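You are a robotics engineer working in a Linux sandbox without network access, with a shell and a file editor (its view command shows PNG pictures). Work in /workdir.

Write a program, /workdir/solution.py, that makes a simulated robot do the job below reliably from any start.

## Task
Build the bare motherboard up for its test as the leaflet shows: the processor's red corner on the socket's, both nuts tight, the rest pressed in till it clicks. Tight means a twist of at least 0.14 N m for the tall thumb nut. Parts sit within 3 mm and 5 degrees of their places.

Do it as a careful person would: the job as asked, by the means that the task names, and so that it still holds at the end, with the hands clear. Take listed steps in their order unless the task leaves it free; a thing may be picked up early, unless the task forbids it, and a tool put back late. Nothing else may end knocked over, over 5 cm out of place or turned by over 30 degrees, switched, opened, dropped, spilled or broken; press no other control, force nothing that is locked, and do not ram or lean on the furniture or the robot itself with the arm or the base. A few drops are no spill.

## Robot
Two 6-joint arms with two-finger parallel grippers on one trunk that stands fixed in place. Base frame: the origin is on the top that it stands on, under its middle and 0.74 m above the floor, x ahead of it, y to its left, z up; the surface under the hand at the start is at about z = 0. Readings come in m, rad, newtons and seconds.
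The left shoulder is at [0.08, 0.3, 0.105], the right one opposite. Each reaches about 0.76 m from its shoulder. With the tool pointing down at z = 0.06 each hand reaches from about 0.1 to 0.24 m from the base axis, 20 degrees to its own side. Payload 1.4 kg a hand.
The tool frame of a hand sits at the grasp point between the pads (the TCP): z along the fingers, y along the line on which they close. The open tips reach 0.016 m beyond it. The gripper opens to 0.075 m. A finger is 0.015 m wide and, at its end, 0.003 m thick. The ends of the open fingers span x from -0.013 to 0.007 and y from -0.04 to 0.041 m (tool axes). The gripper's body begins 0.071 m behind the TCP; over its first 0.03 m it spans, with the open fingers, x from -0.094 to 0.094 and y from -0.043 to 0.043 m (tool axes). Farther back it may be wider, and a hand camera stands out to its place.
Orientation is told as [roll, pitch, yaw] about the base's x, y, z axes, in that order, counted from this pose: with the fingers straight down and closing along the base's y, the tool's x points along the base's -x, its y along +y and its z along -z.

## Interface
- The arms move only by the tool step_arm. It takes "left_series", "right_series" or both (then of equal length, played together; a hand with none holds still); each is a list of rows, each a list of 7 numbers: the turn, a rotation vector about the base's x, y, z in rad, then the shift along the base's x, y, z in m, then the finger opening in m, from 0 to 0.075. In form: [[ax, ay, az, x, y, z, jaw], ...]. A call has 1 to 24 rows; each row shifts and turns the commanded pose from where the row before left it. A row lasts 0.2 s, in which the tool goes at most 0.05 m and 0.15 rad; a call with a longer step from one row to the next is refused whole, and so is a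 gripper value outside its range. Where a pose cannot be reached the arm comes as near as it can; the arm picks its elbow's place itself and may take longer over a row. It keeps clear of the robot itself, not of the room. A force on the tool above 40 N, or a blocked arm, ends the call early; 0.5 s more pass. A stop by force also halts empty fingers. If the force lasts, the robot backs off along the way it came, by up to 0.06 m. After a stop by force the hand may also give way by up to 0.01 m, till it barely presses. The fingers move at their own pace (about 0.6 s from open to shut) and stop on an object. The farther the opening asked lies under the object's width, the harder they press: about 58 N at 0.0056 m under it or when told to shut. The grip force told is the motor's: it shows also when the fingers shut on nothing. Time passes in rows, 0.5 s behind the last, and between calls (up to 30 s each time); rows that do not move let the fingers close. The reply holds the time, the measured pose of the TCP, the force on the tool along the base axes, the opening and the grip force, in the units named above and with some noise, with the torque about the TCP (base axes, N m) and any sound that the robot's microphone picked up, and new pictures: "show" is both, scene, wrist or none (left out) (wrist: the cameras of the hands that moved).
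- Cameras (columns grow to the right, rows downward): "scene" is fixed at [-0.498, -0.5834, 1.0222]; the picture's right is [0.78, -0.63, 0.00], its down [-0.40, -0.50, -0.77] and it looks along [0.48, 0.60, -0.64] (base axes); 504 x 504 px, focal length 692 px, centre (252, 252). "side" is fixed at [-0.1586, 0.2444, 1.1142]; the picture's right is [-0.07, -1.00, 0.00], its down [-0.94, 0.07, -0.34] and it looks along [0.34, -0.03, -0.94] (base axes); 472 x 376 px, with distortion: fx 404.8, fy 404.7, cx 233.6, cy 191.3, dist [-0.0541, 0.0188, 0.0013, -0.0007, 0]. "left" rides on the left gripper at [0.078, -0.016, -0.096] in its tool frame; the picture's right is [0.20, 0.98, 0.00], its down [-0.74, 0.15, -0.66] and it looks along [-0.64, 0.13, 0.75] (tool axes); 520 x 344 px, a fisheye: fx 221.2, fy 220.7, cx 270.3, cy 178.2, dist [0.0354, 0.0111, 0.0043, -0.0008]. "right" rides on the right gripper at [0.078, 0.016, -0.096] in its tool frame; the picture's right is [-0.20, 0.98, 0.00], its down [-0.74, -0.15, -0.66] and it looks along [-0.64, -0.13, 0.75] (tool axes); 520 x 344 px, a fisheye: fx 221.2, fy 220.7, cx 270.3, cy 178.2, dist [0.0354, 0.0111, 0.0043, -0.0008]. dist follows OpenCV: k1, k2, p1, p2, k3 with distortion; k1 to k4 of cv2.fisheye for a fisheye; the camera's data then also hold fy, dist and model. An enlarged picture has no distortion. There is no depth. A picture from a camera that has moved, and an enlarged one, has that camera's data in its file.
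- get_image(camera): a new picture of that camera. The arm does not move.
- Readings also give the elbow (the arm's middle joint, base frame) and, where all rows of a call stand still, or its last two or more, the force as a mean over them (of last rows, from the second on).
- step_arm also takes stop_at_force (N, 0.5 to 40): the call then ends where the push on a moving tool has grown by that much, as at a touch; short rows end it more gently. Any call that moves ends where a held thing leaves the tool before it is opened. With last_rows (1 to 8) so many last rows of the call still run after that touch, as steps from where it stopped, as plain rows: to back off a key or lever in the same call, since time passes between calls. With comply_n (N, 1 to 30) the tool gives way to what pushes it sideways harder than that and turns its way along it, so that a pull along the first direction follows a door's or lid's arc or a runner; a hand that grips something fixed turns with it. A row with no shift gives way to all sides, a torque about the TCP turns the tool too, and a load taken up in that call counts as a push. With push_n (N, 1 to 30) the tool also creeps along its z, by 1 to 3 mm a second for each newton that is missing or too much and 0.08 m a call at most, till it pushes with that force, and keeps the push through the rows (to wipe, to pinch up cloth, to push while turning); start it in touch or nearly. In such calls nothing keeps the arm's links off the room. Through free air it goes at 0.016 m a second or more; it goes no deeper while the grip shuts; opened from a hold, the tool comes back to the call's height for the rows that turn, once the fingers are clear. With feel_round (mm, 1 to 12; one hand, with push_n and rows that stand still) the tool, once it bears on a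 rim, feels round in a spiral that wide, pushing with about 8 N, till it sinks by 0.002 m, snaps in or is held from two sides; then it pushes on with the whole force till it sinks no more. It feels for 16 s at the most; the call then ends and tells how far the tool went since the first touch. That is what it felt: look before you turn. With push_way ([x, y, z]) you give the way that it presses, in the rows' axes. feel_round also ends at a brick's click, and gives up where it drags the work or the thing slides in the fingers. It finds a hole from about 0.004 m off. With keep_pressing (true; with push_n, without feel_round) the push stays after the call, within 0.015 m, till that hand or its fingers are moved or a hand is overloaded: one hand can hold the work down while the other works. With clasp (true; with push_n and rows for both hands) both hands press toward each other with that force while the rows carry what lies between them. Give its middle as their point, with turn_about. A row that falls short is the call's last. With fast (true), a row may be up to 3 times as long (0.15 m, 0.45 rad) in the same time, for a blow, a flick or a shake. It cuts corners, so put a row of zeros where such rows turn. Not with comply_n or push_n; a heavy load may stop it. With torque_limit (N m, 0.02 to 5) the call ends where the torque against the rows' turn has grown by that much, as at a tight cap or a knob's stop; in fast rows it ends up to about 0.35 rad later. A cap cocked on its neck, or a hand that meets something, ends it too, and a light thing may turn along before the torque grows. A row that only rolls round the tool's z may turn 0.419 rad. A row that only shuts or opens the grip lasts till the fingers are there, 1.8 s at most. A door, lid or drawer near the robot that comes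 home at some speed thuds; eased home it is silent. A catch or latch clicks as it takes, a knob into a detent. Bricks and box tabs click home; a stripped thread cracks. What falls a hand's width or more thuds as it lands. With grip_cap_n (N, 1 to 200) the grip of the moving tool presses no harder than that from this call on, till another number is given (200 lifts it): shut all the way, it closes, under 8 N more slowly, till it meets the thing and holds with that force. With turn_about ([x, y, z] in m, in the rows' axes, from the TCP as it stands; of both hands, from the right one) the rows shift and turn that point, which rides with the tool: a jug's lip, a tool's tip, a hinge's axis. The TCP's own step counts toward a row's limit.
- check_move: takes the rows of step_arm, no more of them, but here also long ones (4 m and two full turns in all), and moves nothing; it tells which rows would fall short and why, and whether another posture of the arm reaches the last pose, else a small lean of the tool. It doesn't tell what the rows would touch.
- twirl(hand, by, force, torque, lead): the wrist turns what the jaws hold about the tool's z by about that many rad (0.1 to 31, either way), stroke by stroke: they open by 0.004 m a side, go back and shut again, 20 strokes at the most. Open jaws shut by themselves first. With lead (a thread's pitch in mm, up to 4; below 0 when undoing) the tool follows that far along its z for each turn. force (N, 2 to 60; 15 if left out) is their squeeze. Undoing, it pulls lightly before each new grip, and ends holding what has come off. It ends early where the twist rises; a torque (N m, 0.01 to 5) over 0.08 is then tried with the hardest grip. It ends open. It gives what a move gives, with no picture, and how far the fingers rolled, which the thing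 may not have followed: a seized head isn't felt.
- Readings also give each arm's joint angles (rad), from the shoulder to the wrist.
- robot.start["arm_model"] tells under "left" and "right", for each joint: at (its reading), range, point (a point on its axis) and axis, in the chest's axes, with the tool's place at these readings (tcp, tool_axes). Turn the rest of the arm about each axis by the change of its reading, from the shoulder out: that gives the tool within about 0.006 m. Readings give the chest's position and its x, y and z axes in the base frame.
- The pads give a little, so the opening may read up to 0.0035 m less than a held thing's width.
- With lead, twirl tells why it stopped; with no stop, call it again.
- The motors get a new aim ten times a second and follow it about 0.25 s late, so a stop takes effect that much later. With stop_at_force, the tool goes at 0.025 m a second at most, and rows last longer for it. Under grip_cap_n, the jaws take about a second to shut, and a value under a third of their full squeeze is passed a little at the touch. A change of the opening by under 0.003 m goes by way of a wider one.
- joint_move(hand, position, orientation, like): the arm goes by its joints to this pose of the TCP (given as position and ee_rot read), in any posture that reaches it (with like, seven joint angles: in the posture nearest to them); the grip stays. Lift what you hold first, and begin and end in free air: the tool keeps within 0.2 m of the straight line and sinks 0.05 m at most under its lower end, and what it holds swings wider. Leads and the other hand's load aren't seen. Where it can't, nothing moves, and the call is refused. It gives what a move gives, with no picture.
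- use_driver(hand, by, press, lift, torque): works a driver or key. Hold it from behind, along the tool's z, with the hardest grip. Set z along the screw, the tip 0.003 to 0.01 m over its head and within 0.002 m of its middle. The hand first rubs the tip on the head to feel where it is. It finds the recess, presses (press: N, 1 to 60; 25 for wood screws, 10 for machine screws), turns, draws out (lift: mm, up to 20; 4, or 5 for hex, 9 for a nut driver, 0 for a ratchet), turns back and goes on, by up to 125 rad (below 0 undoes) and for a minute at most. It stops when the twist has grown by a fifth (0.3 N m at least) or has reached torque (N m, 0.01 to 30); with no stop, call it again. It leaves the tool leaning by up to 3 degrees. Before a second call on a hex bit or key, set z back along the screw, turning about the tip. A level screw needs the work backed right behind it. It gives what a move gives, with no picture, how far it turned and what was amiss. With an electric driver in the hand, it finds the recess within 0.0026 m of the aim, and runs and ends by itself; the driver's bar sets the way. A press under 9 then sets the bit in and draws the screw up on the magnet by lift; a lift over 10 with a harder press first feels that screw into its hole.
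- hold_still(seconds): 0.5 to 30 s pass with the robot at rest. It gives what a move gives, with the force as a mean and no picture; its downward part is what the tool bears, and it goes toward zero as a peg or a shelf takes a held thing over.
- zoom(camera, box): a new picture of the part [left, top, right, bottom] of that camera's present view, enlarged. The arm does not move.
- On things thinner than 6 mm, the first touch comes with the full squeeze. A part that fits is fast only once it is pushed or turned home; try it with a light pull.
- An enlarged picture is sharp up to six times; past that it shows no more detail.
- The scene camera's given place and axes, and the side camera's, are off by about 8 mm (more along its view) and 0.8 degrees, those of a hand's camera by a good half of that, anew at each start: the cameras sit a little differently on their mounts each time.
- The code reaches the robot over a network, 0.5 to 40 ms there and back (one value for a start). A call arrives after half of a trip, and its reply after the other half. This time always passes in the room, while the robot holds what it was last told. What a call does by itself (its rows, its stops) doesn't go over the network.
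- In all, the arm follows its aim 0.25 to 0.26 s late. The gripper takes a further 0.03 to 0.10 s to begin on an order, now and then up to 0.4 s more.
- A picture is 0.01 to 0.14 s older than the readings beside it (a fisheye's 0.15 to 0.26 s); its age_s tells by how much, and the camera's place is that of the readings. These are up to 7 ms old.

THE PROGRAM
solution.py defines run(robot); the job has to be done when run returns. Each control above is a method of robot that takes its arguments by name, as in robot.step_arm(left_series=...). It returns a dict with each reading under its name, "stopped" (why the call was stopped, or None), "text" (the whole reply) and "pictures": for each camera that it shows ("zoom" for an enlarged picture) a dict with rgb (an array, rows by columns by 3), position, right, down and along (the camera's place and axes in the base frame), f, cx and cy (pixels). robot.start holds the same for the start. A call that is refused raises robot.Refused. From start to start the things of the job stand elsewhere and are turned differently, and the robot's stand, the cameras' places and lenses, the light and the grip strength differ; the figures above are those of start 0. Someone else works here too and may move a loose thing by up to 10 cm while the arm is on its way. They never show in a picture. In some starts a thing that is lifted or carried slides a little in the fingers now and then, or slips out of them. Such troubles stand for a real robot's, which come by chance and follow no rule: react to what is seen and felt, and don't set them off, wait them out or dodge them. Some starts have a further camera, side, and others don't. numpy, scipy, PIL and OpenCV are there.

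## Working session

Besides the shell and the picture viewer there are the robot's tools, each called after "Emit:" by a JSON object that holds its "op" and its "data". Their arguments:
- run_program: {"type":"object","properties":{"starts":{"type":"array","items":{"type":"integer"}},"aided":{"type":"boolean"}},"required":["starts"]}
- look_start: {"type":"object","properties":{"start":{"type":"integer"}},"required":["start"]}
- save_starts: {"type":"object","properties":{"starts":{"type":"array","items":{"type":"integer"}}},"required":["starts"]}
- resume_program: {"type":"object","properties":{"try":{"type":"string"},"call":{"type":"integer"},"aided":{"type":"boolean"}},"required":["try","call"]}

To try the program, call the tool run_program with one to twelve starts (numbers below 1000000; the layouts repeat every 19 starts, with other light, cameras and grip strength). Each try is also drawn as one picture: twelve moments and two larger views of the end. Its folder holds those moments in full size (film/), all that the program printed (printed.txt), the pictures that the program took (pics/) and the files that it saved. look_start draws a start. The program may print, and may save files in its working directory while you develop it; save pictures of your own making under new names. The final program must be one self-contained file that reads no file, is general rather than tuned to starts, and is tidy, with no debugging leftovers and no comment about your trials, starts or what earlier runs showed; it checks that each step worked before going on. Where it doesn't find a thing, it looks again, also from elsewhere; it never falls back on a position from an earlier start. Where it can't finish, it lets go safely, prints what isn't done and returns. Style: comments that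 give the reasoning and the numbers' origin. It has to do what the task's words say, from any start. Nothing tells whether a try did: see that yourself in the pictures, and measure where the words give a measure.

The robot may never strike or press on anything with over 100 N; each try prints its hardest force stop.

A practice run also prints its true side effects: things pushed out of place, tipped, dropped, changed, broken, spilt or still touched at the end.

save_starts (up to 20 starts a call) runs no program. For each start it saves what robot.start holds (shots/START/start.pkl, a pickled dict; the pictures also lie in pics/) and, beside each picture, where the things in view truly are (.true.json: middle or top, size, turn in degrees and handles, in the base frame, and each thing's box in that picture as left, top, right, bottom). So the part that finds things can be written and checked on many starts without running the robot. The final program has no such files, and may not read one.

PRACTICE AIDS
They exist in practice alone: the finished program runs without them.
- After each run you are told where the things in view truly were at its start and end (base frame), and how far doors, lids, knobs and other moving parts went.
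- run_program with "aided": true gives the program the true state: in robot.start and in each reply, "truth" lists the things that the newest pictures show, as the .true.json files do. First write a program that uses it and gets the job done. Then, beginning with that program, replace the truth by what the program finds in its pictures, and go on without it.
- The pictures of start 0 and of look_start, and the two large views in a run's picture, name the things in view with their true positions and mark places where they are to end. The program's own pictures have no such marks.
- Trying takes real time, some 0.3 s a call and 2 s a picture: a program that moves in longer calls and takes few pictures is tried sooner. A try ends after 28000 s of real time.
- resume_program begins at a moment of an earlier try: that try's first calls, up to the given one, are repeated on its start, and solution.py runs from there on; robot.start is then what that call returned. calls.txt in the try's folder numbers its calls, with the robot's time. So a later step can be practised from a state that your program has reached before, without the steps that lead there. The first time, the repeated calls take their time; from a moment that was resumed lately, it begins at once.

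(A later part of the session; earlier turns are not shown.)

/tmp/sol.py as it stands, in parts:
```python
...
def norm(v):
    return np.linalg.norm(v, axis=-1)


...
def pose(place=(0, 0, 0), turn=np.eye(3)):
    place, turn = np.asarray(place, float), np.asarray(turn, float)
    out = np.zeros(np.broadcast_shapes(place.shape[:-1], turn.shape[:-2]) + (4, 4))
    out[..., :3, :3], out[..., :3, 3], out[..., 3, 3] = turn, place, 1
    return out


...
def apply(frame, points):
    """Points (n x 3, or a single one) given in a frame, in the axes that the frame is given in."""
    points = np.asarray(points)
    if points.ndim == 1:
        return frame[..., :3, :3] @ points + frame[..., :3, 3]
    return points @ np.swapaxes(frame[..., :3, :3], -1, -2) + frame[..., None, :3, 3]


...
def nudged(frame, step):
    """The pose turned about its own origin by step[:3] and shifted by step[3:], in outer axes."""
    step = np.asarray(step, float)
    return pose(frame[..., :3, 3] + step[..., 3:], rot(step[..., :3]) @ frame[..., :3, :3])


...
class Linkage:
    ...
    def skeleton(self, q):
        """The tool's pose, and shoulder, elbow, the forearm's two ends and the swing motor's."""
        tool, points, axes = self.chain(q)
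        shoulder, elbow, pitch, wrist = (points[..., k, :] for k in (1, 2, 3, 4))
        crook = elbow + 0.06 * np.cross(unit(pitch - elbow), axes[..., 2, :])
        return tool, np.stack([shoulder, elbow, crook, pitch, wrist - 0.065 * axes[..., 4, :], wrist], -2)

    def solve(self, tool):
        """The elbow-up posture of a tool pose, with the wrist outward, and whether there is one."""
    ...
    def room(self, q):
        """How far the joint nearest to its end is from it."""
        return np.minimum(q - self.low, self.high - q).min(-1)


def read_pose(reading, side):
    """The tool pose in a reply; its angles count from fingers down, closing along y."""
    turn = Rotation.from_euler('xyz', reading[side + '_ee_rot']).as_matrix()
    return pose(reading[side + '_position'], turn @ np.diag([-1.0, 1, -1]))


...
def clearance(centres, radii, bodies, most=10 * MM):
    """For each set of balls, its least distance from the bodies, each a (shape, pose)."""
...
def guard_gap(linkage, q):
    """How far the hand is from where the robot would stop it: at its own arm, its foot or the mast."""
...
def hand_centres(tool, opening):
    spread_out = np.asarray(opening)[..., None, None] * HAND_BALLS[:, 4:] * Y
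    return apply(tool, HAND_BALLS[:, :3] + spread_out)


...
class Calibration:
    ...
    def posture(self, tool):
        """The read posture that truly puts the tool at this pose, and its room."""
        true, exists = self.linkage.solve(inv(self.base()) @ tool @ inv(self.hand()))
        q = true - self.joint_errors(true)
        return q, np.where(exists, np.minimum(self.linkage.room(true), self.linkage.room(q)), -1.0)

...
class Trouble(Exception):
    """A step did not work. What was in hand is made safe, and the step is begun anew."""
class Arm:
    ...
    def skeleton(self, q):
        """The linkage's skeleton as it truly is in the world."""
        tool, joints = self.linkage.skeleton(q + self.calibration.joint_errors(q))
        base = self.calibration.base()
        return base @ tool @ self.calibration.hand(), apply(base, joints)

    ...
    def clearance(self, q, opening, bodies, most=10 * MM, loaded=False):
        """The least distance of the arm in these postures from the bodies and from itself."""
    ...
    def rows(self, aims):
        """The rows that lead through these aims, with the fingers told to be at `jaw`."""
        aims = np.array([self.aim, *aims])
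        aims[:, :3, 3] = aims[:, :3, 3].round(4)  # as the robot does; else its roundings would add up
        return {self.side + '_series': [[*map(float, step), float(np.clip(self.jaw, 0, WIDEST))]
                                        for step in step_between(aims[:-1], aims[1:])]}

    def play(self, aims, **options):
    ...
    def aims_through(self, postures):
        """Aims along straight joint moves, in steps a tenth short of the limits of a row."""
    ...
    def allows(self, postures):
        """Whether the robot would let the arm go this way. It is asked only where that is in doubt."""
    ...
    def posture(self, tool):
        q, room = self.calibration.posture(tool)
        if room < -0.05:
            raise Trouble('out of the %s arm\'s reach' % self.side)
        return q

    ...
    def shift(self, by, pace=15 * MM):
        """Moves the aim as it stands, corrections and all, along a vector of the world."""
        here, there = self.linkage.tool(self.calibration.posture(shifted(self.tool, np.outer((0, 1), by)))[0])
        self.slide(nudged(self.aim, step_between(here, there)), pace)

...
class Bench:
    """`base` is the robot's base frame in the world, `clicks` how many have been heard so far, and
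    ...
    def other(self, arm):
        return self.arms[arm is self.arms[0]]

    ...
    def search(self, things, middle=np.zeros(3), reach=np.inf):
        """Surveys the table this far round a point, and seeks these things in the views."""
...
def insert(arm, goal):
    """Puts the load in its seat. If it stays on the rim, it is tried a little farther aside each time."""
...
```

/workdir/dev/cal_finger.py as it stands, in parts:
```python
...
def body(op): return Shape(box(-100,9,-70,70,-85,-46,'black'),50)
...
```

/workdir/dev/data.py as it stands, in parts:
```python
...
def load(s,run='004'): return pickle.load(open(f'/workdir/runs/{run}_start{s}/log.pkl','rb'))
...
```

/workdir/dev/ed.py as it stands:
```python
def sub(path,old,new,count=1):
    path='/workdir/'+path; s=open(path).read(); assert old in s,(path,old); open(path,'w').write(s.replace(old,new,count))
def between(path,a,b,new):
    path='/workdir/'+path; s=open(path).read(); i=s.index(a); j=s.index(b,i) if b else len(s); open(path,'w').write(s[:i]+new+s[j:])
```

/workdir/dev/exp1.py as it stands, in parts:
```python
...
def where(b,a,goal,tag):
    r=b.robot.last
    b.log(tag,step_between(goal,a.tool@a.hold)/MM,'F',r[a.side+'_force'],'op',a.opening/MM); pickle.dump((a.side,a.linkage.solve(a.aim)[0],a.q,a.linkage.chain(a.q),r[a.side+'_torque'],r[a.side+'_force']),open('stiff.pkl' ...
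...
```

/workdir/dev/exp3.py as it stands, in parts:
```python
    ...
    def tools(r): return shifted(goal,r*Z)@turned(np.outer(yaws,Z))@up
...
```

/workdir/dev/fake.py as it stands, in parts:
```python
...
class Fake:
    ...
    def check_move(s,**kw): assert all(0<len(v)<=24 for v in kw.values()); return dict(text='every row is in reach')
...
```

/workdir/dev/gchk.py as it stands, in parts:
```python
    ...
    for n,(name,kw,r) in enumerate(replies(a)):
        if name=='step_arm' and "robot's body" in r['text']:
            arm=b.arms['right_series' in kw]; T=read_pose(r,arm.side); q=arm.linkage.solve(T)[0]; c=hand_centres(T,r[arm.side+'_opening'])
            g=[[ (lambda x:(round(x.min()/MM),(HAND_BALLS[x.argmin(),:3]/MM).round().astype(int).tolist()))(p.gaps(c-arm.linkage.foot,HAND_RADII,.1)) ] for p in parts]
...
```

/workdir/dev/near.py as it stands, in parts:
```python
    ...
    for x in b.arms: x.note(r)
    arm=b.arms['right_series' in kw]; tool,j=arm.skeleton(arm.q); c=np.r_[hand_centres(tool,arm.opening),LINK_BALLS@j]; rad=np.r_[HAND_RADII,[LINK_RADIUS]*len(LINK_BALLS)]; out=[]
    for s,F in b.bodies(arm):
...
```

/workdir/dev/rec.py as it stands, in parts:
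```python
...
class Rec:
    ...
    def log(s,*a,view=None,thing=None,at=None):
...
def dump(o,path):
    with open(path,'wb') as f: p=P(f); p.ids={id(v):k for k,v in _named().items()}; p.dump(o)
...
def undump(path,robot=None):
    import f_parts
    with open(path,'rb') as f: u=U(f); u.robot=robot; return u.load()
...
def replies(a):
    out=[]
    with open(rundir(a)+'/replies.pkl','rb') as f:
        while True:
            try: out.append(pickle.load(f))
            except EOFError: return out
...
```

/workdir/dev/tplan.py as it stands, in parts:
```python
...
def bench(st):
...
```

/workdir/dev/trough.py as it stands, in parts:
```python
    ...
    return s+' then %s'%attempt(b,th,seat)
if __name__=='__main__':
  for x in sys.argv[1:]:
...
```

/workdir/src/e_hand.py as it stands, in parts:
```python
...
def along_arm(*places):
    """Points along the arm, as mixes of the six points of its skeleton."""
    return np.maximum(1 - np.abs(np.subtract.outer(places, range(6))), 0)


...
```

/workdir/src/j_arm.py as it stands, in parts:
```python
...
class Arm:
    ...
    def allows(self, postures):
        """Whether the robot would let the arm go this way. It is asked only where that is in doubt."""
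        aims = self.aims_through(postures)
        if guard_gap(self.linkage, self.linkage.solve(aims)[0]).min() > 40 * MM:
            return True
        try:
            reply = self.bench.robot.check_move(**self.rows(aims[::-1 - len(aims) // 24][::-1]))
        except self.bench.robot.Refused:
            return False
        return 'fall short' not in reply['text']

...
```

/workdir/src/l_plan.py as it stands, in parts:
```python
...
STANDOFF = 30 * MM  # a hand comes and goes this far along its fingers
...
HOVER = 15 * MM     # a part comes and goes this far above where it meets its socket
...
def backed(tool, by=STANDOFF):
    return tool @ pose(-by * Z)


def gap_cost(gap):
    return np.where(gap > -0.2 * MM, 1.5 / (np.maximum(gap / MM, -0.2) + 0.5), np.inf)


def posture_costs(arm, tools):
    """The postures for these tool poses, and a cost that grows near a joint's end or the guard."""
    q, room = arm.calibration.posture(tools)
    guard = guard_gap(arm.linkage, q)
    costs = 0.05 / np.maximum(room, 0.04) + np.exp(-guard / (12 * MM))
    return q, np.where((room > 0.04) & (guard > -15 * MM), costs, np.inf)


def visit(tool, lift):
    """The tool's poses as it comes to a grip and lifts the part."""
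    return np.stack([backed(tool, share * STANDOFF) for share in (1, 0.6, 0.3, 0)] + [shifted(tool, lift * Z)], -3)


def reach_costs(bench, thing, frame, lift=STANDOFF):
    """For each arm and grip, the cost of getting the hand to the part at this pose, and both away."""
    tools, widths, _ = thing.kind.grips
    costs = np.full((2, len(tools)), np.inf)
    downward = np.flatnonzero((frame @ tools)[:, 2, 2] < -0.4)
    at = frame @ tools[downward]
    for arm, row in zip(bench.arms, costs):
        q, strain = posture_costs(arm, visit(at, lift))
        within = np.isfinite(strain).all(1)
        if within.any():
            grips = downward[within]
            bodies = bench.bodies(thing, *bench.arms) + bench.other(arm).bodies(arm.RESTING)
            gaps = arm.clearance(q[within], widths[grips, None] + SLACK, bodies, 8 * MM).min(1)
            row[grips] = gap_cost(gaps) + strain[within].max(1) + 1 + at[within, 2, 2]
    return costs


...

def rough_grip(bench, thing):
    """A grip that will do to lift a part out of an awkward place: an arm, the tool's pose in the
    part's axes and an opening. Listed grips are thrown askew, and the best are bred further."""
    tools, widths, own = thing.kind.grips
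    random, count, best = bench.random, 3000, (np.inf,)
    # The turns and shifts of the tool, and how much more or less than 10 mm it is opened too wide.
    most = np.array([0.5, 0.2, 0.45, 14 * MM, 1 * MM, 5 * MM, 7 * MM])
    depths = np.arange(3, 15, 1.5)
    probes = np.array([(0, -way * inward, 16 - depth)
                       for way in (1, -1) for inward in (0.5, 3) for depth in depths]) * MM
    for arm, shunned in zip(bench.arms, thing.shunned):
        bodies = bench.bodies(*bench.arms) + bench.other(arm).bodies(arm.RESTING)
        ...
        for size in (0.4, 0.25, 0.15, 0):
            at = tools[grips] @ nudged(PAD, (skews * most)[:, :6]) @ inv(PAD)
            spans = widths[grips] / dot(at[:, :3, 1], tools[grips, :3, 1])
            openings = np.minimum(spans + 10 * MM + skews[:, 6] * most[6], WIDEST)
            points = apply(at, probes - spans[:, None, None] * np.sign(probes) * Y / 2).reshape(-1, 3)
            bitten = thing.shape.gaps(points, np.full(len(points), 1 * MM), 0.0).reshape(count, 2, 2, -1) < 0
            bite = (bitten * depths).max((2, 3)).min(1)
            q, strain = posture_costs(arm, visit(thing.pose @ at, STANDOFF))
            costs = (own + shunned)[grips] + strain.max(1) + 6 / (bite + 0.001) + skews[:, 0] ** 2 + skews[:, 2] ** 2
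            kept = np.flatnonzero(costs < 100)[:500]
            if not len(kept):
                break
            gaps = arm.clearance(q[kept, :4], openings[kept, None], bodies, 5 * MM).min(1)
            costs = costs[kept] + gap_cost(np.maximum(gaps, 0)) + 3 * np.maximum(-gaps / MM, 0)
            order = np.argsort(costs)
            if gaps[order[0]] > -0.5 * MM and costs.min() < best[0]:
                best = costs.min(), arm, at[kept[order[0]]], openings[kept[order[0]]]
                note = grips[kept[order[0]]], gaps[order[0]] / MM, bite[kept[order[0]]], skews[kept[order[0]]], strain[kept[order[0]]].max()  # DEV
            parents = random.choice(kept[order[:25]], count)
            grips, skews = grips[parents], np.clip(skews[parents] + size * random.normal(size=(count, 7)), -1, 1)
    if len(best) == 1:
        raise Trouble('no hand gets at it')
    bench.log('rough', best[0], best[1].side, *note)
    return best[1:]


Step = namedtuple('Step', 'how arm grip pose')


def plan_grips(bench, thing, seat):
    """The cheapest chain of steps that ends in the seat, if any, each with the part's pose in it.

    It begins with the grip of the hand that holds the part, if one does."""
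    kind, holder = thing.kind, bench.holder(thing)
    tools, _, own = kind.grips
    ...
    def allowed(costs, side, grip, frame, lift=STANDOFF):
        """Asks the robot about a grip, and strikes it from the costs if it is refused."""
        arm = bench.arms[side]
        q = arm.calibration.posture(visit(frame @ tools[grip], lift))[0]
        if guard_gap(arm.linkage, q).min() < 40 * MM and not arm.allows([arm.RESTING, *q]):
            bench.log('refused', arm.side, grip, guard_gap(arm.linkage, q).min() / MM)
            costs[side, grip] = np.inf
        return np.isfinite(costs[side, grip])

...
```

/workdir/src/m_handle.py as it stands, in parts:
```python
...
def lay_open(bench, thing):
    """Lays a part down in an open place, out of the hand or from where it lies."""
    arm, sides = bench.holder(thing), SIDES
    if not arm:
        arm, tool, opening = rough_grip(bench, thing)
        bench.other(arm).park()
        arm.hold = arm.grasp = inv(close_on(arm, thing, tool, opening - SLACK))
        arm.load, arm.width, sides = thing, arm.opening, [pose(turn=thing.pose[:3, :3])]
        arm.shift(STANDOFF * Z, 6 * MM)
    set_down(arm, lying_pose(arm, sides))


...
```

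View /tmp/m.png

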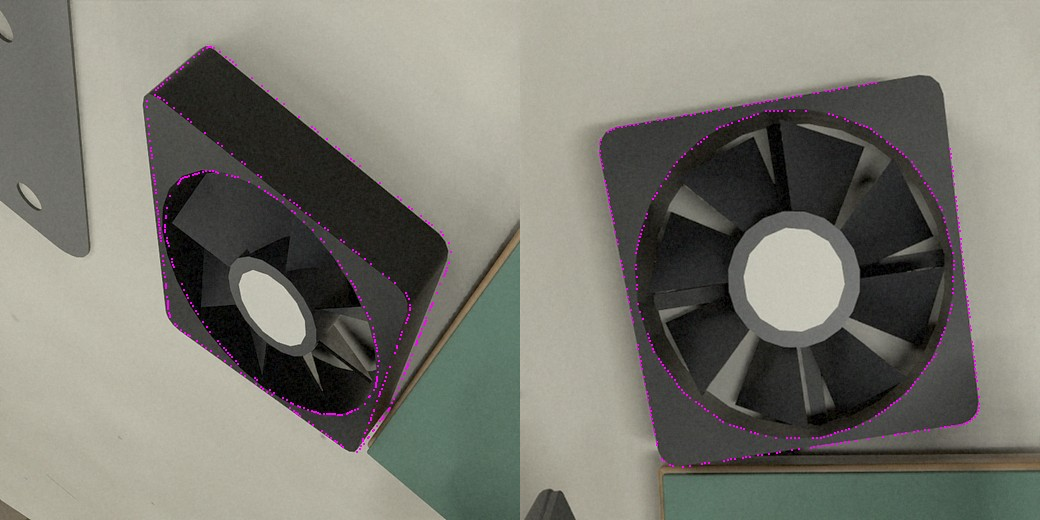

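```bash
cd /workdir/dev; cat ed.py; cat > /tmp/e1.py <<'E'
import re
p='/workdir/src/l_plan.py'; s=open(p).read()
s=s.replace('''def reach_costs(bench, thing, frame, lift=STANDOFF):''','''def permitted(arm, tool, lift=STANDOFF):
    """Whether the robot lets the hand visit this pose, and aim a little deeper to get there."""
    q = arm.calibration.posture(visit(backed(tool, -3 * MM), lift))[0]
    return guard_gap(arm.linkage, q).min() > 40 * MM or arm.allows([arm.RESTING, *q])


def reach_costs(bench, thing, frame, lift=STANDOFF):''')
s=s.replace('''        arm = bench.arms[side]
        q = arm.calibration.posture(visit(frame @ tools[grip], lift))[0]
        if guard_gap(arm.linkage, q).min() < 40 * MM and not arm.allows([arm.RESTING, *q]):
            bench.log('refused', arm.side, grip, guard_gap(arm.linkage, q).min() / MM)
''','''        if not permitted(bench.arms[side], frame @ tools[grip], lift):
            bench.log('refused', side, grip)
''')
s=s.replace('''def rough_grip(bench, thing):
    """A grip that will do to lift a part out of an awkward place: an arm, the tool's pose in the
    part's axes and an opening. Listed grips are thrown askew, and the best are bred further."""
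''','''def bred_grip(bench, thing, guard):
    """A grip that will do to lift a part out of an awkward place, with about this guard gap: an
    arm, the tool's pose in the part's axes and an opening. Listed grips are thrown askew, and the
    best are bred further."""
''')
s=s.replace('''            costs = (own + shunned)[grips] + strain.max(1) + 6 / (bite + 0.001) + skews[:, 0] ** 2 + skews[:, 2] ** 2
''','''            strain += np.maximum(guard - guard_gap(arm.linkage, q), 0) / (2 * MM)
            costs = (own + shunned)[grips] + strain.max(1) + 6 / (bite + 0.001) + skews[:, 0] ** 2 + skews[:, 2] ** 2
''')
s=s.replace('''strain[kept[order[0]]].max()  # DEV''','''strain[kept[order[0]]].max(), guard_gap(arm.linkage, q[kept[order[0]]]).min() / MM  # DEV''')
s=s.replace('''    bench.log('rough', best[0], best[1].side, *note)
    return best[1:]
''','''    bench.log('rough', best[0], best[1].side, *note)
    return best[1:]


def rough_grip(bench, thing):
    """The first bred grip that the robot permits, with ever more room between the hand and the robot."""
    for guard in (5, 15, 22, 30, 40):
        arm, tool, opening = bred_grip(bench, thing, guard * MM)
        if permitted(arm, thing.pose @ tool):
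            break
    return arm, tool, opening
''')
open(p,'w').write(s)
E
python3 /tmp/e1.py; cat > t32.py <<'E'
from main import *
b=undump('/workdir/runs/018_start32/ck_15_971.pkl'); fan=[t for t in b.things if t.kind is FAN][0]
for g in (5,15,22,22,30,40):
    t=time.time(); arm,tool,op=bred_grip(b,fan,g*MM); T=inv(b.base)@fan.pose@tool; print('   ',g,T[:3,3]/MM,T[:3,2],T[:3,1],op/MM,(arm.posture(fan.pose@tool)*100).astype(int),time.time()-t)
E
python3 t32.py
```

```text
def sub(path,old,new,count=1):
    path='/workdir/'+path; s=open(path).read(); assert old in s,(path,old); open(path,'w').write(s.replace(old,new,count))
def between(path,a,b,new):
    path='/workdir/'+path; s=open(path).read(); i=s.index(a); j=s.index(b,i) if b else len(s); open(path,'w').write(s[:i]+new+s[j:])
rough 3.58501047899117 right 187 1.006505194684558 6.0 [-0.2  0.4 -0.7 -1.  -0.1  0.   1. ] 0.5833270658751024 10.286178011346042
    5 [ 161.2 -340.7   21.7] [-0.1  0.1 -1. ] [-0.4  0.9  0.1] 69.94063339985634 [-26 -33 229 128  -7 -68] 2.4554622173309326
rough 2.9962253624950774 right 179 2.509219673656535 4.5 [-0.1  0.3 -0.4 -0.2 -0.8 -0.8  0.7] 0.4020197129378889 15.773690473587203
    15 [ 170.7 -339.6   24.3] [-0.3  0.  -0.9] [-0.3  1.   0.1] 66.02865268227865 [-17  -3 215 133   2 -42] 2.3516347408294678
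rough 5.474846365096382 right 167 1.7197509236591504 3.0 [-0.4  0.  -0.  -0.1  0.6 -0.8  0.2] 2.0361153066082798 18.66681134073049
    22 [ 173.7 -339.2   23.4] [-0.5  0.1 -0.8] [-0.   1.   0.2] 61.98993004782864 [-25  22 201 142   0 -29] 2.2877743244171143
rough 5.324161693489224 right 179 1.0493148590718457 6.0 [-0.1  0.5 -0.4 -0.3 -0.9 -0.4  0.5] 2.5915182762956768 17.526996133467655
    22 [ 172.  -339.6   22. ] [-0.4  0.  -0.9] [-0.3  1.   0.1] 64.13779192227032 [-17   1 213 133   2 -42] 2.2769830226898193
rough 11.586263968856462 right 175 1.2713323573364608 3.0 [-0.2  0.6 -0.5 -0.4  1.  -0.8  0.7] 8.029051577367817 14.785400458386457
    30 [ 157.6 -339.9   23.9] [-0.4  0.  -0.9] [-0.3  0.9  0.1] 66.11142135519088 [-18  -1 217 135   1 -46] 2.2747488021850586
rough 15.063232362631203 right 191 0.19886380452467178 4.5 [-0.3  0.8 -0.5  0.3 -1.  -0.2 -0.1] 10.666315516967993 19.301866991822777
    40 [ 159.8 -342.4   22.7] [-0.2  0.1 -1. ] [-0.3  0.9  0.2] 61.2245005891505 [-31 -19 223 131  -7 -62] 2.312795400619507
```

```bash
cd /workdir/dev; cat > exp7.py <<'E'
"""asks check_move about many poses near the arm's foot"""
from main import *
def run(robot):
    st=int(os.getcwd().split('start')[-1].split('_')[0]); b=Bench(robot); arm=b.arms[st%2]; rnd=np.random.default_rng(st); out=[]; t0=time.time()
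    arm.play(arm.aims_through([np.array([0,.1,1.3,1.5,0,0])]))
    n=400000
    a=rnd.uniform(-1.9,1.9,n); r=rnd.uniform(.06,.2,n); P=np.c_[r*np.cos(a),r*np.sin(a),rnd.uniform(.017,.06,n)]+arm.linkage.foot*[1,1,0]
    R=rot(np.c_[rnd.normal(size=(n,2))*.45,np.zeros(n)])@rot(np.outer(rnd.uniform(-np.pi,np.pi,n),Z))@np.diag([-1.,1,-1]); T=pose(P,R)
    q,ok=arm.linkage.solve(T); ok&=arm.linkage.room(q)>.05; T,q=T[ok],q[ok]; g=guard_gap(arm.linkage,q); k=(g>-15*MM)&(g<40*MM)
    for T1,q1 in zip(T[k],q[k]):
        mid=np.r_[q1[0],.3,1.6,1.2,q1[4:]]
        aims=arm.aims_through([mid,q1]); aims=aims[::-1-len(aims)//6][::-1]
        try: rep=robot.check_move(**arm.rows(aims))['text']
        except robot.Refused as e: rep='REFUSED %s'%e
        out.append((q1,len(aims),rep))
        if time.time()-t0>240: break
    pickle.dump((arm.side,out),open('guard.pkl','wb')); print(len(out))
E
cat > ../solution.py <<'E'
import os, sys; sys.path.insert(0,'/workdir/dev')
import exp7
def run(robot): exp7.run(robot)
E
```

```text
(no output)
```

Emit:
{"op": "run_program", "data": {"starts": [1,2], "aided": true}}

```text
start 1: the program ran to its end; ended at 24 s after 1025 calls; force stops 0; side effects: none; picture: runs/019_start1/film.png
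truly, at the start (base frame, m): test processor middle [0.215, -0.103, 0.027], turned -90.0 degrees; socket frame middle [0.283, -0.193, 0.023], turned -90.0 degrees; heat sink cooler middle [0.36, -0.193, 0.028], turned -90.0 degrees; tall thumb nut middle [0.15, 0.087, 0.019], turned -119.0 degrees; tall thumb nut middle [0.16, -0.157, 0.019], turned -167.0 degrees; clip-on fan middle [0.157, -0.269, 0.015], turned 171.0 degrees; silver memory stick middle [0.469, -0.17, 0.031], turned -90.0 degrees; silver memory stick middle [0.427, -0.17, 0.031], turned -90.0 degrees; graphics card middle [0.467, 0.116, 0.018], turned 89.0 degrees; network card middle [0.45, 0.409, 0.014], turned -90.0 degrees; square heat sink middle [0.326, 0.427, 0.015], turned 82.0 degrees; long heat sink middle [0.284, 0.363, 0.023], turned -17.0 degrees; boot stick middle [0.445, 0.247, 0.035], turned -90.0 degrees; buzzer middle [0.398, -0.083, 0.024], turned 163.0 degrees; start button plug middle [0.115, 0.238, 0.013], turned 113.0 degrees; blue staff t-shirt middle [0.327, -0.415, 0.044], its own corners (two of the hem, then the upper outer ends) [[0.233, -0.423, 0.003], [0.337, -0.397, 0.002], [0.246, -0.544, 0.012], [0.258, -0.356, 0.001]], the middle of its top edge [0.437, -0.447, 0.005], 12% lying open
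truly, at the end (base frame, m): test processor middle [0.215, -0.103, 0.027], turned -90.0 degrees; socket frame middle [0.283, -0.193, 0.023], turned -90.0 degrees; heat sink cooler middle [0.36, -0.193, 0.028], turned -90.0 degrees; tall thumb nut middle [0.15, 0.087, 0.019], turned -119.0 degrees; tall thumb nut middle [0.16, -0.157, 0.019], turned -167.0 degrees; clip-on fan middle [0.157, -0.269, 0.015], turned 171.0 degrees; silver memory stick middle [0.469, -0.17, 0.031], turned -90.0 degrees; silver memory stick middle [0.427, -0.17, 0.031], turned -90.0 degrees; graphics card middle [0.467, 0.116, 0.018], turned 89.0 degrees; network card middle [0.45, 0.409, 0.014], turned -90.0 degrees; square heat sink middle [0.326, 0.427, 0.015], turned 82.0 degrees; long heat sink middle [0.284, 0.363, 0.023], turned -17.0 degrees; boot stick middle [0.445, 0.247, 0.035], turned -90.0 degrees; buzzer middle [0.398, -0.083, 0.024], turned 163.0 degrees; start button plug middle [0.115, 0.238, 0.013], turned 113.0 degrees; blue staff t-shirt middle [0.327, -0.415, 0.044], its own corners (two of the hem, then the upper outer ends) [[0.233, -0.423, 0.003], [0.337, -0.397, 0.002], [0.246, -0.544, 0.012], [0.258, -0.356, 0.001]], the middle of its top edge [0.437, -0.447, 0.005], 12% lying open
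1024

start 2: the program ran to its end; ended at 9 s after 1048 calls; force stops 0; side effects: none; picture: runs/019_start2/film.png
truly, at the start (base frame, m): test processor middle [0.215, -0.103, 0.027], turned -90.0 degrees; socket frame middle [0.283, -0.193, 0.023], turned -90.0 degrees; heat sink cooler middle [0.36, -0.193, 0.028], turned -90.0 degrees; tall thumb nut middle [0.156, -0.225, 0.019], turned 145.0 degrees; tall thumb nut middle [0.092, 0.176, 0.007], turned 80.0 degrees; clip-on fan middle [0.148, -0.104, 0.014], turned -143.0 degrees; silver memory stick middle [0.469, -0.17, 0.031], turned -90.0 degrees; silver memory stick middle [0.427, -0.17, 0.031], turned -90.0 degrees; graphics card middle [0.398, 0.473, 0.01], turned -120.0 degrees; network card middle [0.465, 0.144, 0.017], turned -180.0 degrees; square heat sink middle [0.278, 0.316, 0.021], turned 0.0 degrees; long heat sink middle [0.182, 0.382, 0.023], turned 98.0 degrees; boot stick middle [0.445, 0.247, 0.035], turned -90.0 degrees; buzzer middle [0.167, 0.018, 0.012], turned 41.0 degrees; start button plug middle [0.26, 0.407, 0.025], turned 94.0 degrees; blue staff t-shirt middle [0.327, -0.415, 0.044], its own corners (two of the hem, then the upper outer ends) [[0.233, -0.423, 0.003], [0.337, -0.397, 0.002], [0.246, -0.544, 0.012], [0.258, -0.356, 0.001]], the middle of its top edge [0.437, -0.447, 0.005], 12% lying open
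truly, at the end (base frame, m): test processor middle [0.215, -0.103, 0.027], turned -90.0 degrees; socket frame middle [0.283, -0.193, 0.023], turned -90.0 degrees; heat sink cooler middle [0.36, -0.193, 0.028], turned -90.0 degrees; tall thumb nut middle [0.156, -0.225, 0.019], turned 145.0 degrees; tall thumb nut middle [0.092, 0.176, 0.007], turned 80.0 degrees; clip-on fan middle [0.148, -0.104, 0.014], turned -143.0 degrees; silver memory stick middle [0.469, -0.17, 0.031], turned -90.0 degrees; silver memory stick middle [0.427, -0.17, 0.031], turned -90.0 degrees; graphics card middle [0.398, 0.473, 0.01], turned -120.0 degrees; network card middle [0.465, 0.144, 0.017], turned -180.0 degrees; square heat sink middle [0.278, 0.316, 0.021], turned 0.0 degrees; long heat sink middle [0.182, 0.382, 0.023], turned 98.0 degrees; boot stick middle [0.445, 0.247, 0.035], turned -90.0 degrees; buzzer middle [0.167, 0.018, 0.012], turned 41.0 degrees; start button plug middle [0.26, 0.407, 0.025], turned 94.0 degrees; blue staff t-shirt middle [0.327, -0.415, 0.044], its own corners (two of the hem, then the upper outer ends) [[0.233, -0.423, 0.003], [0.337, -0.397, 0.002], [0.246, -0.544, 0.012], [0.258, -0.356, 0.001]], the middle of its top edge [0.437, -0.447, 0.005], 12% lying open
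1047
```

```bash
cd /workdir/dev; cat > gfit.py <<'E'
from main import *
import collections
b=undump('/workdir/runs/018_start32/ck_15_971.pkl'); D=[]; C=collections.Counter()
for st in (1,2):
    side,out=pickle.load(open('/workdir/runs/019_start%d/guard.pkl'%st,'rb')); arm=b.arms[side=='right']
    for q,n,t in out:
        C[re.sub(r'[-\d.]+(, )?','',t)[:150]]+=1
        m=re.search(r'row %d\b[^;]*?: ([^;]*); short by ([\d.]+)'%n,t)
        D.append((side=='right',q,'fall short' in t,n,t))
if __name__=='__main__':
  for k,v in C.most_common(8): print(v,k)
  print([d[3:] for d in D if d[2]][:4])
  g=np.array([guard_gap(b.arms[d[0]].linkage,d[1]) for d in D])/MM; y=np.array([d[2] for d in D])
  for lo in range(-15,40,5): k=(g>=lo)&(g<lo+5); print(lo,k.sum(),round(y[k].mean(),2))
E
python3 gfit.py
```

```text
817 every row is in reach
332 left hand would fall short: row  (row : the arm would meet the robot's body; short by  m and  rad; no clear posture reaches the last pose from here; i
307 right hand would fall short: row  (row : the arm would meet the robot's body; short by  m and  rad; no clear posture reaches the last pose from here; 
270 left hand would fall short: row  (row : the arm would meet the robot's body; short by  m and  rad; no clear posture reaches the last pose from here)
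252 right hand would fall short: row  (row : the arm would meet the robot's body; short by  m and  rad; no clear posture reaches the last pose from here)
54 right hand would fall short: row  (row : the arm would meet the robot's body; short by  m and  rad; another posture of the arm reaches the last pose)
39 left hand would fall short: row  (row : the arm would meet the robot's body; short by  m and  rad; another posture of the arm reaches the last pose)
[(5, "right hand would fall short: row 5 (row 5: the arm would meet the robot's body; short by 0.08 m and 0.314 rad; no clear posture reaches the last pose from here)"), (5, "right hand would fall short: row 5 (row 5: the arm would meet the robot's body; short by 0.072 m and 0.262 rad; no clear posture reaches the last pose from here; it does with the tool turned by [0.087, 0.209, 0.14] rad about the base axes)"), (5, "right hand would fall short: row 5 (row 5: the arm would meet the robot's body; short by 0.046 m and 0.052 rad; no clear posture reaches the last pose from here; it does with the tool turned by [-0.454, 0.209, 0.175] rad about the base axes)"), (5, "right hand would fall short: row 5 (row 5: the arm would meet the robot's body; short by 0.017 m and 0.052 rad; no clear posture reaches the last pose from here; it does with the tool turned by [-0.244, 0.052, 0.07] rad about the base axes)")]
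-15 210 0.96
-10 204 0.94
-5 200 0.85
0 194 0.82
5 187 0.6
10 216 0.55
15 204 0.39
20 186 0.42
25 176 0.3
30 151 0.31
35 143 0.29
```

```bash
cd /workdir/dev; cat > gfit2.py <<'E'
from gfit import *
from scipy.optimize import minimize
y=np.array([d[2] for d in D]); side=np.array([d[0] for d in D]); Q=np.array([d[1] for d in D])
T=np.zeros((len(D),4,4)); J=np.zeros((len(D),6,3)); foot=np.zeros((len(D),3)); g=np.zeros(len(D)); cl=g.copy()
for s in (0,1):
    L=b.arms[s].linkage; T[side==s],J[side==s]=L.skeleton(Q[side==s]); foot[side==s]=L.foot; g[side==s]=guard_gap(L,Q[side==s])/MM
    c=hand_centres(T[side==s],.075); cl[side==s]=np.minimum(clearance(c,HAND_RADII,[(MAST,np.eye(4)),(FOOT,pose(L.foot))],.05),(c[...,2]-HAND_RADII).min(1))/MM
ok=cl>0
if __name__=='__main__':
  for lo in range(-15,40,5): k=(g>=lo)&(g<lo+5); print(lo,(k&ok).sum(),round(y[k&ok].mean(),2),(k&~ok).sum(),round(y[k&~ok].mean(),2))
  for k in np.flatnonzero(ok&y&(g>25))[:40]: print(side[k],(T[k,:3,3]/MM).astype(int),T[k,:3,2],(Q[k]*100).astype(int),int(g[k]),int(cl[k]),re.search('short by (.*?) rad',D[k][4])[1])
E
python3 gfit2.py
```

```text
-15 13 0.69 197 0.97
-10 13 0.85 191 0.94
-5 50 0.82 150 0.86
0 66 0.83 128 0.82
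5 76 0.62 111 0.59
10 103 0.54 113 0.56
15 124 0.34 80 0.48
20 130 0.38 56 0.5
25 134 0.28 42 0.36
30 103 0.27 48 0.4
35 109 0.28 34 0.35
True [  97 -140   38] [ 0.2  0.2 -1. ] [113 -64 237 114   4 125] 26 13 0.007 m and 0.017
True [ 111 -117   46] [ 0.2 -0.  -1. ] [ 172  -31  222  129   22 -177] 35 25 0.054 m and 0.297
True [  72 -478   49] [-0.1 -0.6 -0.8] [-171 -108  257   99    2  127] 25 11 0.011 m and 0.035
True [  27 -155   43] [ 0.  -0.4 -0.9] [ 195    0  199  151   -9 -119] 37 14 0.008 m and 0.035
True [  13 -143   46] [ 0.6  0.4 -0.7] [240 -26 222 137  77 151] 36 21 0.156 m and 0.279
True [  36 -122   52] [ 0.4  0.3 -0.9] [192 -50 225 117  47 117] 39 28 0.069 m and 0.105
True [ 114 -172   57] [-0.  -0.4 -0.9] [136   7 194 153   5 -42] 39 33 0.007 m and 0.017
True [   8 -123   54] [-0.5 -0.  -0.9] [123  -5 212 130 -48  81] 35 23 0.122 m and 0.209
True [  51 -130   22] [-0.3 -0.1 -0.9] [ 154  -23  219  127  -32 -157] 27 2 0.044 m and 0.227
True [ 133 -155   37] [ 0.4 -0.  -0.9] [ 179  -32  234  121   41 -116] 31 17 0.061 m and 0.384
True [  55 -438   35] [-0.3  0.3 -0.9] [-155  -12  209  150   29  155] 33 6 0.017 m and 0.035
True [  95 -466   26] [ 0.2  0.  -1. ] [-183  -30  230  122  -21  154] 35 6 0.012 m and 0.0
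True [  78 -450   47] [-0.2  0.2 -1. ] [-155  -29  213  147   15  175] 32 25 0.005 m and 0.0
True [  31 -118   48] [ 0.4 -0.1 -0.9] [ 220   -7  208  142   26 -154] 30 21 0.081 m and 0.436
True [ 129 -179   41] [ 0.4 -0.4 -0.8] [176   3 217 143  35 -96] 26 12 0.057 m and 0.332
True [  73 -146   49] [-0.3  0.1 -0.9] [ 87 -33 226 134 -29 122] 26 30 0.009 m and 0.0
True [ 150 -178   21] [ 0.2  0.  -1. ] [ 136  -42  236  115   15 -111] 26 0 0.007 m and 0.0
True [  34 -138   44] [-0.1 -0.  -1. ] [143 -23 213 126 -11  68] 33 25 0.037 m and 0.052
True [  81 -421   57] [-0.4  0.5 -0.8] [-102   18  195  168    3 -106] 37 19 0.028 m and 0.105
True [ 111 -489   25] [ 0.5 -0.4 -0.8] [-170  -49  243   81  -61  -59] 27 0 0.02 m and 0.052
True [ 112 -182   33] [-0.3 -0.1 -0.9] [108 -14 213 138 -25 -89] 33 5 0.014 m and 0.017
True [  79 -440   49] [-0.3  0.  -1. ] [-96 -20 215 136  22 -67] 31 26 0.006 m and 0.0
True [ 123 -147   30] [ 0.5 -0.1 -0.8] [151 -38 228 130  57 185] 36 10 0.02 m and 0.017
True [  77 -125   37] [ 0.2  0.4 -0.9] [ 208  -59  247  104   39 -117] 36 7 0.023 m and 0.122
True [  61 -425   46] [ 0.1  0.4 -0.9] [-144   -9  206  159  -17 -153] 27 14 0.029 m and 0.052
True [  67 -127   30] [ 0.6  0.1 -0.8] [ 229    1  226  123   55 -108] 36 0 0.054 m and 0.279
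True [  37 -125   44] [-0.1  0.1 -1. ] [ 186  -39  221  120   -5 -113] 31 24 0.008 m and 0.035
True [  81 -115   47] [-0.2 -0.3 -0.9] [ 147   -3  194  154  -22 -189] 27 19 0.106 m and 0.209
True [  39 -117   33] [-0.3 -0.  -1. ] [ 168  -34  221  124  -25 -172] 31 14 0.079 m and 0.419
True [ 141 -204   51] [-0.2 -0.5 -0.8] [ 80  -6 203 169  20 189] 31 19 0.005 m and 0.017
True [  25 -449   29] [-0.1 -0.1 -1. ] [-148  -37  228  114   13  -61] 31 7 0.004 m and 0.0
True [  75 -113   50] [-0.  -0.1 -1. ] [ 166  -27  211  139   -4 -191] 39 31 0.051 m and 0.297
True [  85 -183   34] [ 0.3 -0.5 -0.8] [186  10 209 149  13 -92] 25 4 0.016 m and 0.07
True [ 140 -142   50] [ 0.3  0.3 -0.9] [ 165  -71  245  113   31 -150] 26 22 0.028 m and 0.175
True [  27 -135   57] [-0.6 -0.3 -0.7] [ 143    1  194  168  -55 -200] 30 28 0.206 m and 0.541
True [ 143 -217   55] [-0.2 -0.3 -0.9] [101 -12 207 152  -1 -76] 25 16 0.006 m and 0.017
True [  87 -151   43] [-0.6  0.2 -0.8] [ 63   1 219 132 -55  43] 33 8 0.004 m and 0.0
True [  25 -139   57] [-0.   0.3 -0.9] [156 -67 231 115  -1  85] 30 30 0.017 m and 0.017
True [  57 -457   29] [ 0.5 -0.1 -0.9] [-229   -5  225  125  -44   90] 36 11 0.011 m and 0.017
True [ 108 -416   32] [-0.1  0.4 -0.9] [-142    0  208  148    5  113] 30 1 0.022 m and 0.052
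```

```bash
cd /workdir/dev; cat > gfit3.py <<'E'
from gfit2 import *
k=(np.abs(Q[:,0])<1.7)&(cl>-15); T,J,foot,y,g,side,Q=T[k],J[k],foot[k],y[k],g[k],side[k],Q[k]; print(k.sum(),y.mean())
P0=dict(x1=-71,x2=-8,py=39,pz=-58,pr=26,x2y=39,x2z=-58,cx=75,cz=-105,cr=25,cy=5,wz=-140,wr=34,fz=-5,fr=20,fy=20,fx=0,lr=42,sr=42,footz=-50,footr=50,ply=70,plx=15,plz=-105,plr=25,mr=0,ar=30)
names=list(P0); p0=np.array(list(P0.values()),float)
def gaps(p):
    P=dict(zip(names,p)); H=np.array([(P['x1'],s*P['py'],P['pz'],P['pr']) for s in(1,-1)]+[(P['x2'],s*P['x2y'],P['x2z'],P['pr']) for s in(1,-1)]+[(P['cx'],s*P['cy'],P['cz'],P['cr']) for s in(1,-1)]+[(-44,0,P['wz'],P['wr'])]+[(P['fx'],s*P['fy'],P['fz'],P['fr']) for s in (1,-1)])*MM
    hand=apply(T,H[:,:3])[...,None,:]
    F=np.array([(0,0,P['footz'],P['footr'])]+[(a*P['plx'],s*P['ply'],P['plz'],P['plr']) for s in(1,-1) for a in (1,-1)])*MM
    lr=np.r_[P['sr'],[P['lr']]*(len(GUARD_LINKS)-1)]*MM
    G=np.concatenate([norm(hand-(GUARD_LINKS@J)[:,None])-lr,norm(hand-(foot[:,None]+F[:,:3])[:,None])-F[:,3],norm(hand-GUARD_MAST[:,:3])-GUARD_MAST[:,3]-P['mr']*MM],-1)-H[:,3,None]
    A=(norm((LINK_BALLS@J)[:,:,None]-GUARD_MAST[:,:3])-GUARD_MAST[:,3]).min((1,2))-P['ar']*MM
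    return G/MM,A/MM
def gap(p): G,A=gaps(p); return np.minimum(G.min((1,2)),A)
def loss(p): z=(gap(p)-10)/2.5*np.where(y,-1,1); return -np.log(.01+1/(1+np.exp(-z))).sum()+(((p-p0)/25)**2).sum()
r=minimize(loss,p0,method='L-BFGS-B',options=dict(eps=.1,maxiter=150)); print(r.fun,loss(p0),{n:int(round(v)) for n,v in zip(names,r.x)})
h=gap(r.x)
for lo in range(-15,40,5): k=(h>=lo)&(h<lo+5); k0=(g>=lo)&(g<lo+5); print(lo,k.sum(),round(y[k].mean(),2),' old',k0.sum(),round(y[k0].mean(),2))
G,A=gaps(r.x); print(collections.Counter([(tuple(map(int,np.unravel_index(x.argmin(),x.shape))) if x.min()<a else 'A') for x,a in zip(G[np.abs(h-10)<10],A[np.abs(h-10)<10])]).most_common(25))
E
python3 gfit3.py
```

```text
1389 0.4974802015838733
284.23858610996194 1009.6051954474198 {'x1': -66, 'x2': -10, 'py': 37, 'pz': -63, 'pr': 32, 'x2y': 37, 'x2z': -56, 'cx': 80, 'cz': -112, 'cr': 17, 'cy': 9, 'wz': -140, 'wr': 26, 'fz': 3, 'fr': 17, 'fy': 38, 'fx': -4, 'lr': 29, 'sr': 35, 'footz': -50, 'footr': 32, 'ply': 69, 'plx': 0, 'plz': -67, 'plr': 29, 'mr': 20, 'ar': 30}
-15 80 0.99  old 76 0.92
-10 82 1.0  old 102 0.96
-5 137 0.97  old 122 0.84
0 119 0.92  old 128 0.78
5 145 0.67  old 139 0.52
10 140 0.33  old 151 0.46
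15 124 0.1  old 159 0.3
20 98 0.05  old 145 0.34
25 92 0.0  old 135 0.25
30 87 0.0  old 115 0.23
35 66 0.0  old 117 0.19
[((2, 0), 56), ((3, 0), 49), ((5, 0), 35), ((7, 11), 30), ((4, 0), 30), ((8, 13), 30), ((4, 1), 29), ((8, 11), 21), ((5, 1), 21), ((0, 0), 20), ((1, 13), 15), ((7, 13), 15), ((0, 15), 14), ((1, 0), 14), ((3, 11), 12), ((0, 11), 10), ((3, 13), 9), ((2, 13), 9), ((1, 15), 8), ((8, 0), 7), ((2, 10), 6), ((7, 10), 6), ((2, 11), 6), ((0, 13), 5), ((5, 11), 4)]
```

```bash
cd /workdir/dev; cat > /tmp/e2.py <<'E'
from ed import *
between('src/e_hand.py','# The robot keeps clear of itself','def hand_centres','''# The robot keeps about GUARD_STOP clear of itself, by coarser shapes than it has. These balls
# (x, y, z, radius) are fitted to what check_move answers; they foretell nine in ten refusals.
GUARD_STOP = 10 * MM
GUARD_HAND = np.array([(x, way * y, z, radius) for way in (1, -1) for x, y, z, radius in (
    (-66, 37, -63, 32), (-10, 37, -56, 32), (80, 9, -112, 17), (-4, 38, 3, 17), (-44, 0, -140, 34))]) * MM
GUARD_FOOT = np.array([(0, 0, -50, 32), (0, 69, -67, 29), (0, -69, -67, 29)]) * MM
GUARD_MAST = np.array([(0, 0, 15, 65), (0, 0, 60, 58)]
                      + [(-9 - 10 * k, 0, 100 + 30 * k, 35) for k in range(8)]) * MM
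GUARD_LINKS = along_arm(0, 0.2, 0.4, 0.6, 0.8, 1, 2, 2.25, 2.5)


def guard_gap(linkage, q):
    """How far the robot takes the hand to be from its own arm, its foot and the mast."""
    tool, joints = linkage.skeleton(q)
    hand = apply(tool, GUARD_HAND[:, :3])[..., None, :]
    stand = np.r_[GUARD_MAST, GUARD_FOOT + [*linkage.foot, 0]]
    gaps = np.concatenate([norm(hand - (GUARD_LINKS @ joints)[..., None, :, :]) - 34 * MM,
                           norm(hand - stand[:, :3]) - stand[:, 3]], -1)
    return (gaps.min(-1) - GUARD_HAND[:, 3]).min(-1)


''')
E
cp ../src/e_hand.py /tmp/e_hand_old.py; PYTHONPATH=. python3 /tmp/e2.py; cat > gchk2.py <<'E'
from gfit import *
sys.path.insert(0,'/tmp'); import e_hand_old as O
g=np.array([guard_gap(b.arms[d[0]].linkage,d[1]) for d in D if abs(d[1][0])<1.7])/MM; y=np.array([d[2] for d in D if abs(d[1][0])<1.7])
print([(lo,round(float(y[(g>=lo)&(g<lo+5)].mean()),2)) for lo in range(-15,40,5)], (g[y]<10).mean())
for d in sorted(glob.glob('/workdir/runs/01[4-8]_*')):
    a=os.path.basename(d).replace('start','')
    if not os.path.exists(d+'/replies.pkl'): continue
    o=[]
    for n,(name,kw,r) in enumerate(replies(a)):
        if name=='step_arm' and "robot's body" in r['text']:
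            arm=b.arms['right_series' in kw]; q=arm.linkage.solve(read_pose(r,arm.side))[0]
            if re.search(r'row %d\b'%len(kw[arm.side+'_series']),r['text']) : o.append('%d:%d/%d(%d)'%(n,O.guard_gap(arm.linkage,q)/MM,guard_gap(arm.linkage,q)/MM,r[arm.side+'_opening']/MM))
    if o: print(a,*o)
E
python3 gchk2.py
```

```text
[(-15, 0.97), (-10, 0.98), (-5, 0.97), (0, 0.85), (5, 0.66), (10, 0.33), (15, 0.13), (20, 0.05), (25, 0.0), (30, 0.0), (35, 0.0)] 0.9192477876106194
018_20 1084:14/14(70) 1085:14/14(70)
018_22 345:4/9(64)
018_32 984:8/17(69) 985:8/17(69) 1007:7/16(70) 1025:9/18(61) 1042:11/19(64) 1043:11/19(64) 1044:11/19(64) 1063:10/18(67) 1064:10/18(67) 1065:10/18(67) 1082:10/19(67) 1083:10/19(67) 1084:10/19(67) 1103:7/16(61) 1104:7/16(61) 1105:7/16(61) 1124:8/17(73) 1125:8/17(73) 1143:9/18(61) 1144:9/18(61) 1163:10/18(64) 1164:10/18(64)
```

```bash
cd /workdir/dev; cat > /tmp/e3.py <<'E'
from ed import *
sub('src/l_plan.py','np.exp(-guard / (12 * MM))','np.exp((GUARD_STOP - guard) / (8 * MM))')
sub('src/l_plan.py','(guard > -15 * MM)','(guard > -5 * MM)')
between('src/l_plan.py','def bred_grip','Step = namedtuple','''def bred_grip(arm, thing, guard):
    """A grip that will do to lift a part out of an awkward place, with about this guard gap: its
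    cost, the arm, the tool's pose in the part's axes and an opening.

    Listed grips are thrown askew, and the best are bred further."""
    bench, (tools, widths, own) = arm.bench, thing.kind.grips
    random, count, best = bench.random, 3000, (np.inf,)
    own = own + thing.shunned[bench.arms.index(arm)]
    bodies = bench.bodies(*bench.arms) + bench.other(arm).bodies(arm.RESTING)
    # The turns and shifts of the tool, and how much more or less than 10 mm it is opened too wide.
    most = np.array([0.5, 0.2, 0.45, 14 * MM, 1 * MM, 5 * MM, 7 * MM])
    depths = np.arange(3, 15, 1.5)
    probes = np.array([(0, -way * inward, 16 - depth)
                       for way in (1, -1) for inward in (0.5, 3) for depth in depths]) * MM
    grips = random.choice(np.argsort((thing.pose @ tools)[:, 2, 2])[:len(tools) // 3], count)
    skews = random.uniform(-1, 1, (count, 7))
    for size in (0.4, 0.3, 0.2, 0.15, 0):
        at = tools[grips] @ nudged(PAD, (skews * most)[:, :6]) @ inv(PAD)
        spans = widths[grips] / dot(at[:, :3, 1], tools[grips, :3, 1])
        openings = np.minimum(spans + 10 * MM + skews[:, 6] * most[6], WIDEST)
        points = apply(at, probes - spans[:, None, None] * np.sign(probes) * Y / 2).reshape(-1, 3)
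        bitten = thing.shape.gaps(points, np.full(len(points), 1 * MM), 0.0).reshape(count, 2, 2, -1) < 0
        bite = (bitten * depths).max((2, 3)).min(1)
        q, strain = posture_costs(arm, visit(thing.pose @ at, HOVER))
        strain += np.maximum(guard - guard_gap(arm.linkage, q), 0) / (2 * MM)
        costs = own[grips] + strain.max(1) + 6 / (bite + 0.001) + skews[:, 0] ** 2 + skews[:, 2] ** 2
        kept = np.flatnonzero(costs < 100)[:500]
        if not len(kept):
            break
        gaps = np.full(count, -np.inf)
        gaps[kept] = arm.clearance(q[kept, :4], openings[kept, None], bodies, 5 * MM).min(1)
        costs += gap_cost(np.maximum(gaps, 0)) + 3 * np.maximum(-gaps / MM, 0)
        for k in np.argsort(costs)[:12]:
            if gaps[k] > -0.5 * MM and costs[k] < best[0] and permitted(arm, thing.pose @ at[k], HOVER):
                best = costs[k], arm, at[k], openings[k]
                note = grips[k], gaps[k] / MM, bite[k], skews[k], strain[k].max(), guard_gap(arm.linkage, q[k]).min() / MM  # DEV
        parents = random.choice(np.argsort(costs)[:min(len(kept), 25)], count)
        grips, skews = grips[parents], np.clip(skews[parents] + size * random.normal(size=(count, 7)), -1, 1)
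    bench.log('rough', best[0], arm.side, *(note if len(best) > 1 else ()))
    return best


def rough_grip(bench, thing):
    """The best bred grip that the robot permits, sought ever farther from the robot's body."""
    for guard in (10, 20, 25, 30, 40):
        _, *grip = min((bred_grip(arm, thing, guard * MM) for arm in bench.arms), key=lambda bred: bred[0])
        if grip:
            return grip
    raise Trouble('no hand gets at it')


''')
sub('src/m_handle.py','''[pose(turn=thing.pose[:3, :3])]
        arm.shift(STANDOFF * Z, 6 * MM)''','''[pose(turn=thing.pose[:3, :3])]
        arm.shift(HOVER * Z, 6 * MM)''')
E
PYTHONPATH=. python3 /tmp/e3.py; cat > exp8.py <<'E'
"""which rough grips does the robot permit in the awkward cases (no motion)"""
from main import *
def run(robot):
    robot=Rec(robot); st=int(os.getcwd().split('start')[-1].split('_')[0])
    for d,k,K in ((('018_start32',15,FAN),) if st==1 else (('018_start20',15,FAN),('018_start22',8,COOLER))):
        b=undump(glob.glob('/workdir/runs/%s/ck_%d_*'%(d,k))[0],robot); th=[t for t in b.things if t.kind is K][0]
        for a in b.arms: a.note(robot.start); a.aim=a.read
        for _ in range(4 if st==1 else 2):
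            n=robot.n
            try: arm,tool,op=rough_grip(b,th); T=inv(b.base)@th.pose@tool; b.log('GOT',d,T[:3,3]/MM,T[:3,2],T[:3,1],op/MM)
            except Trouble: b.log('NONE',d)
E
sed -i 's/exp7/exp8/g' ../solution.py
```

```text
(no output)
```

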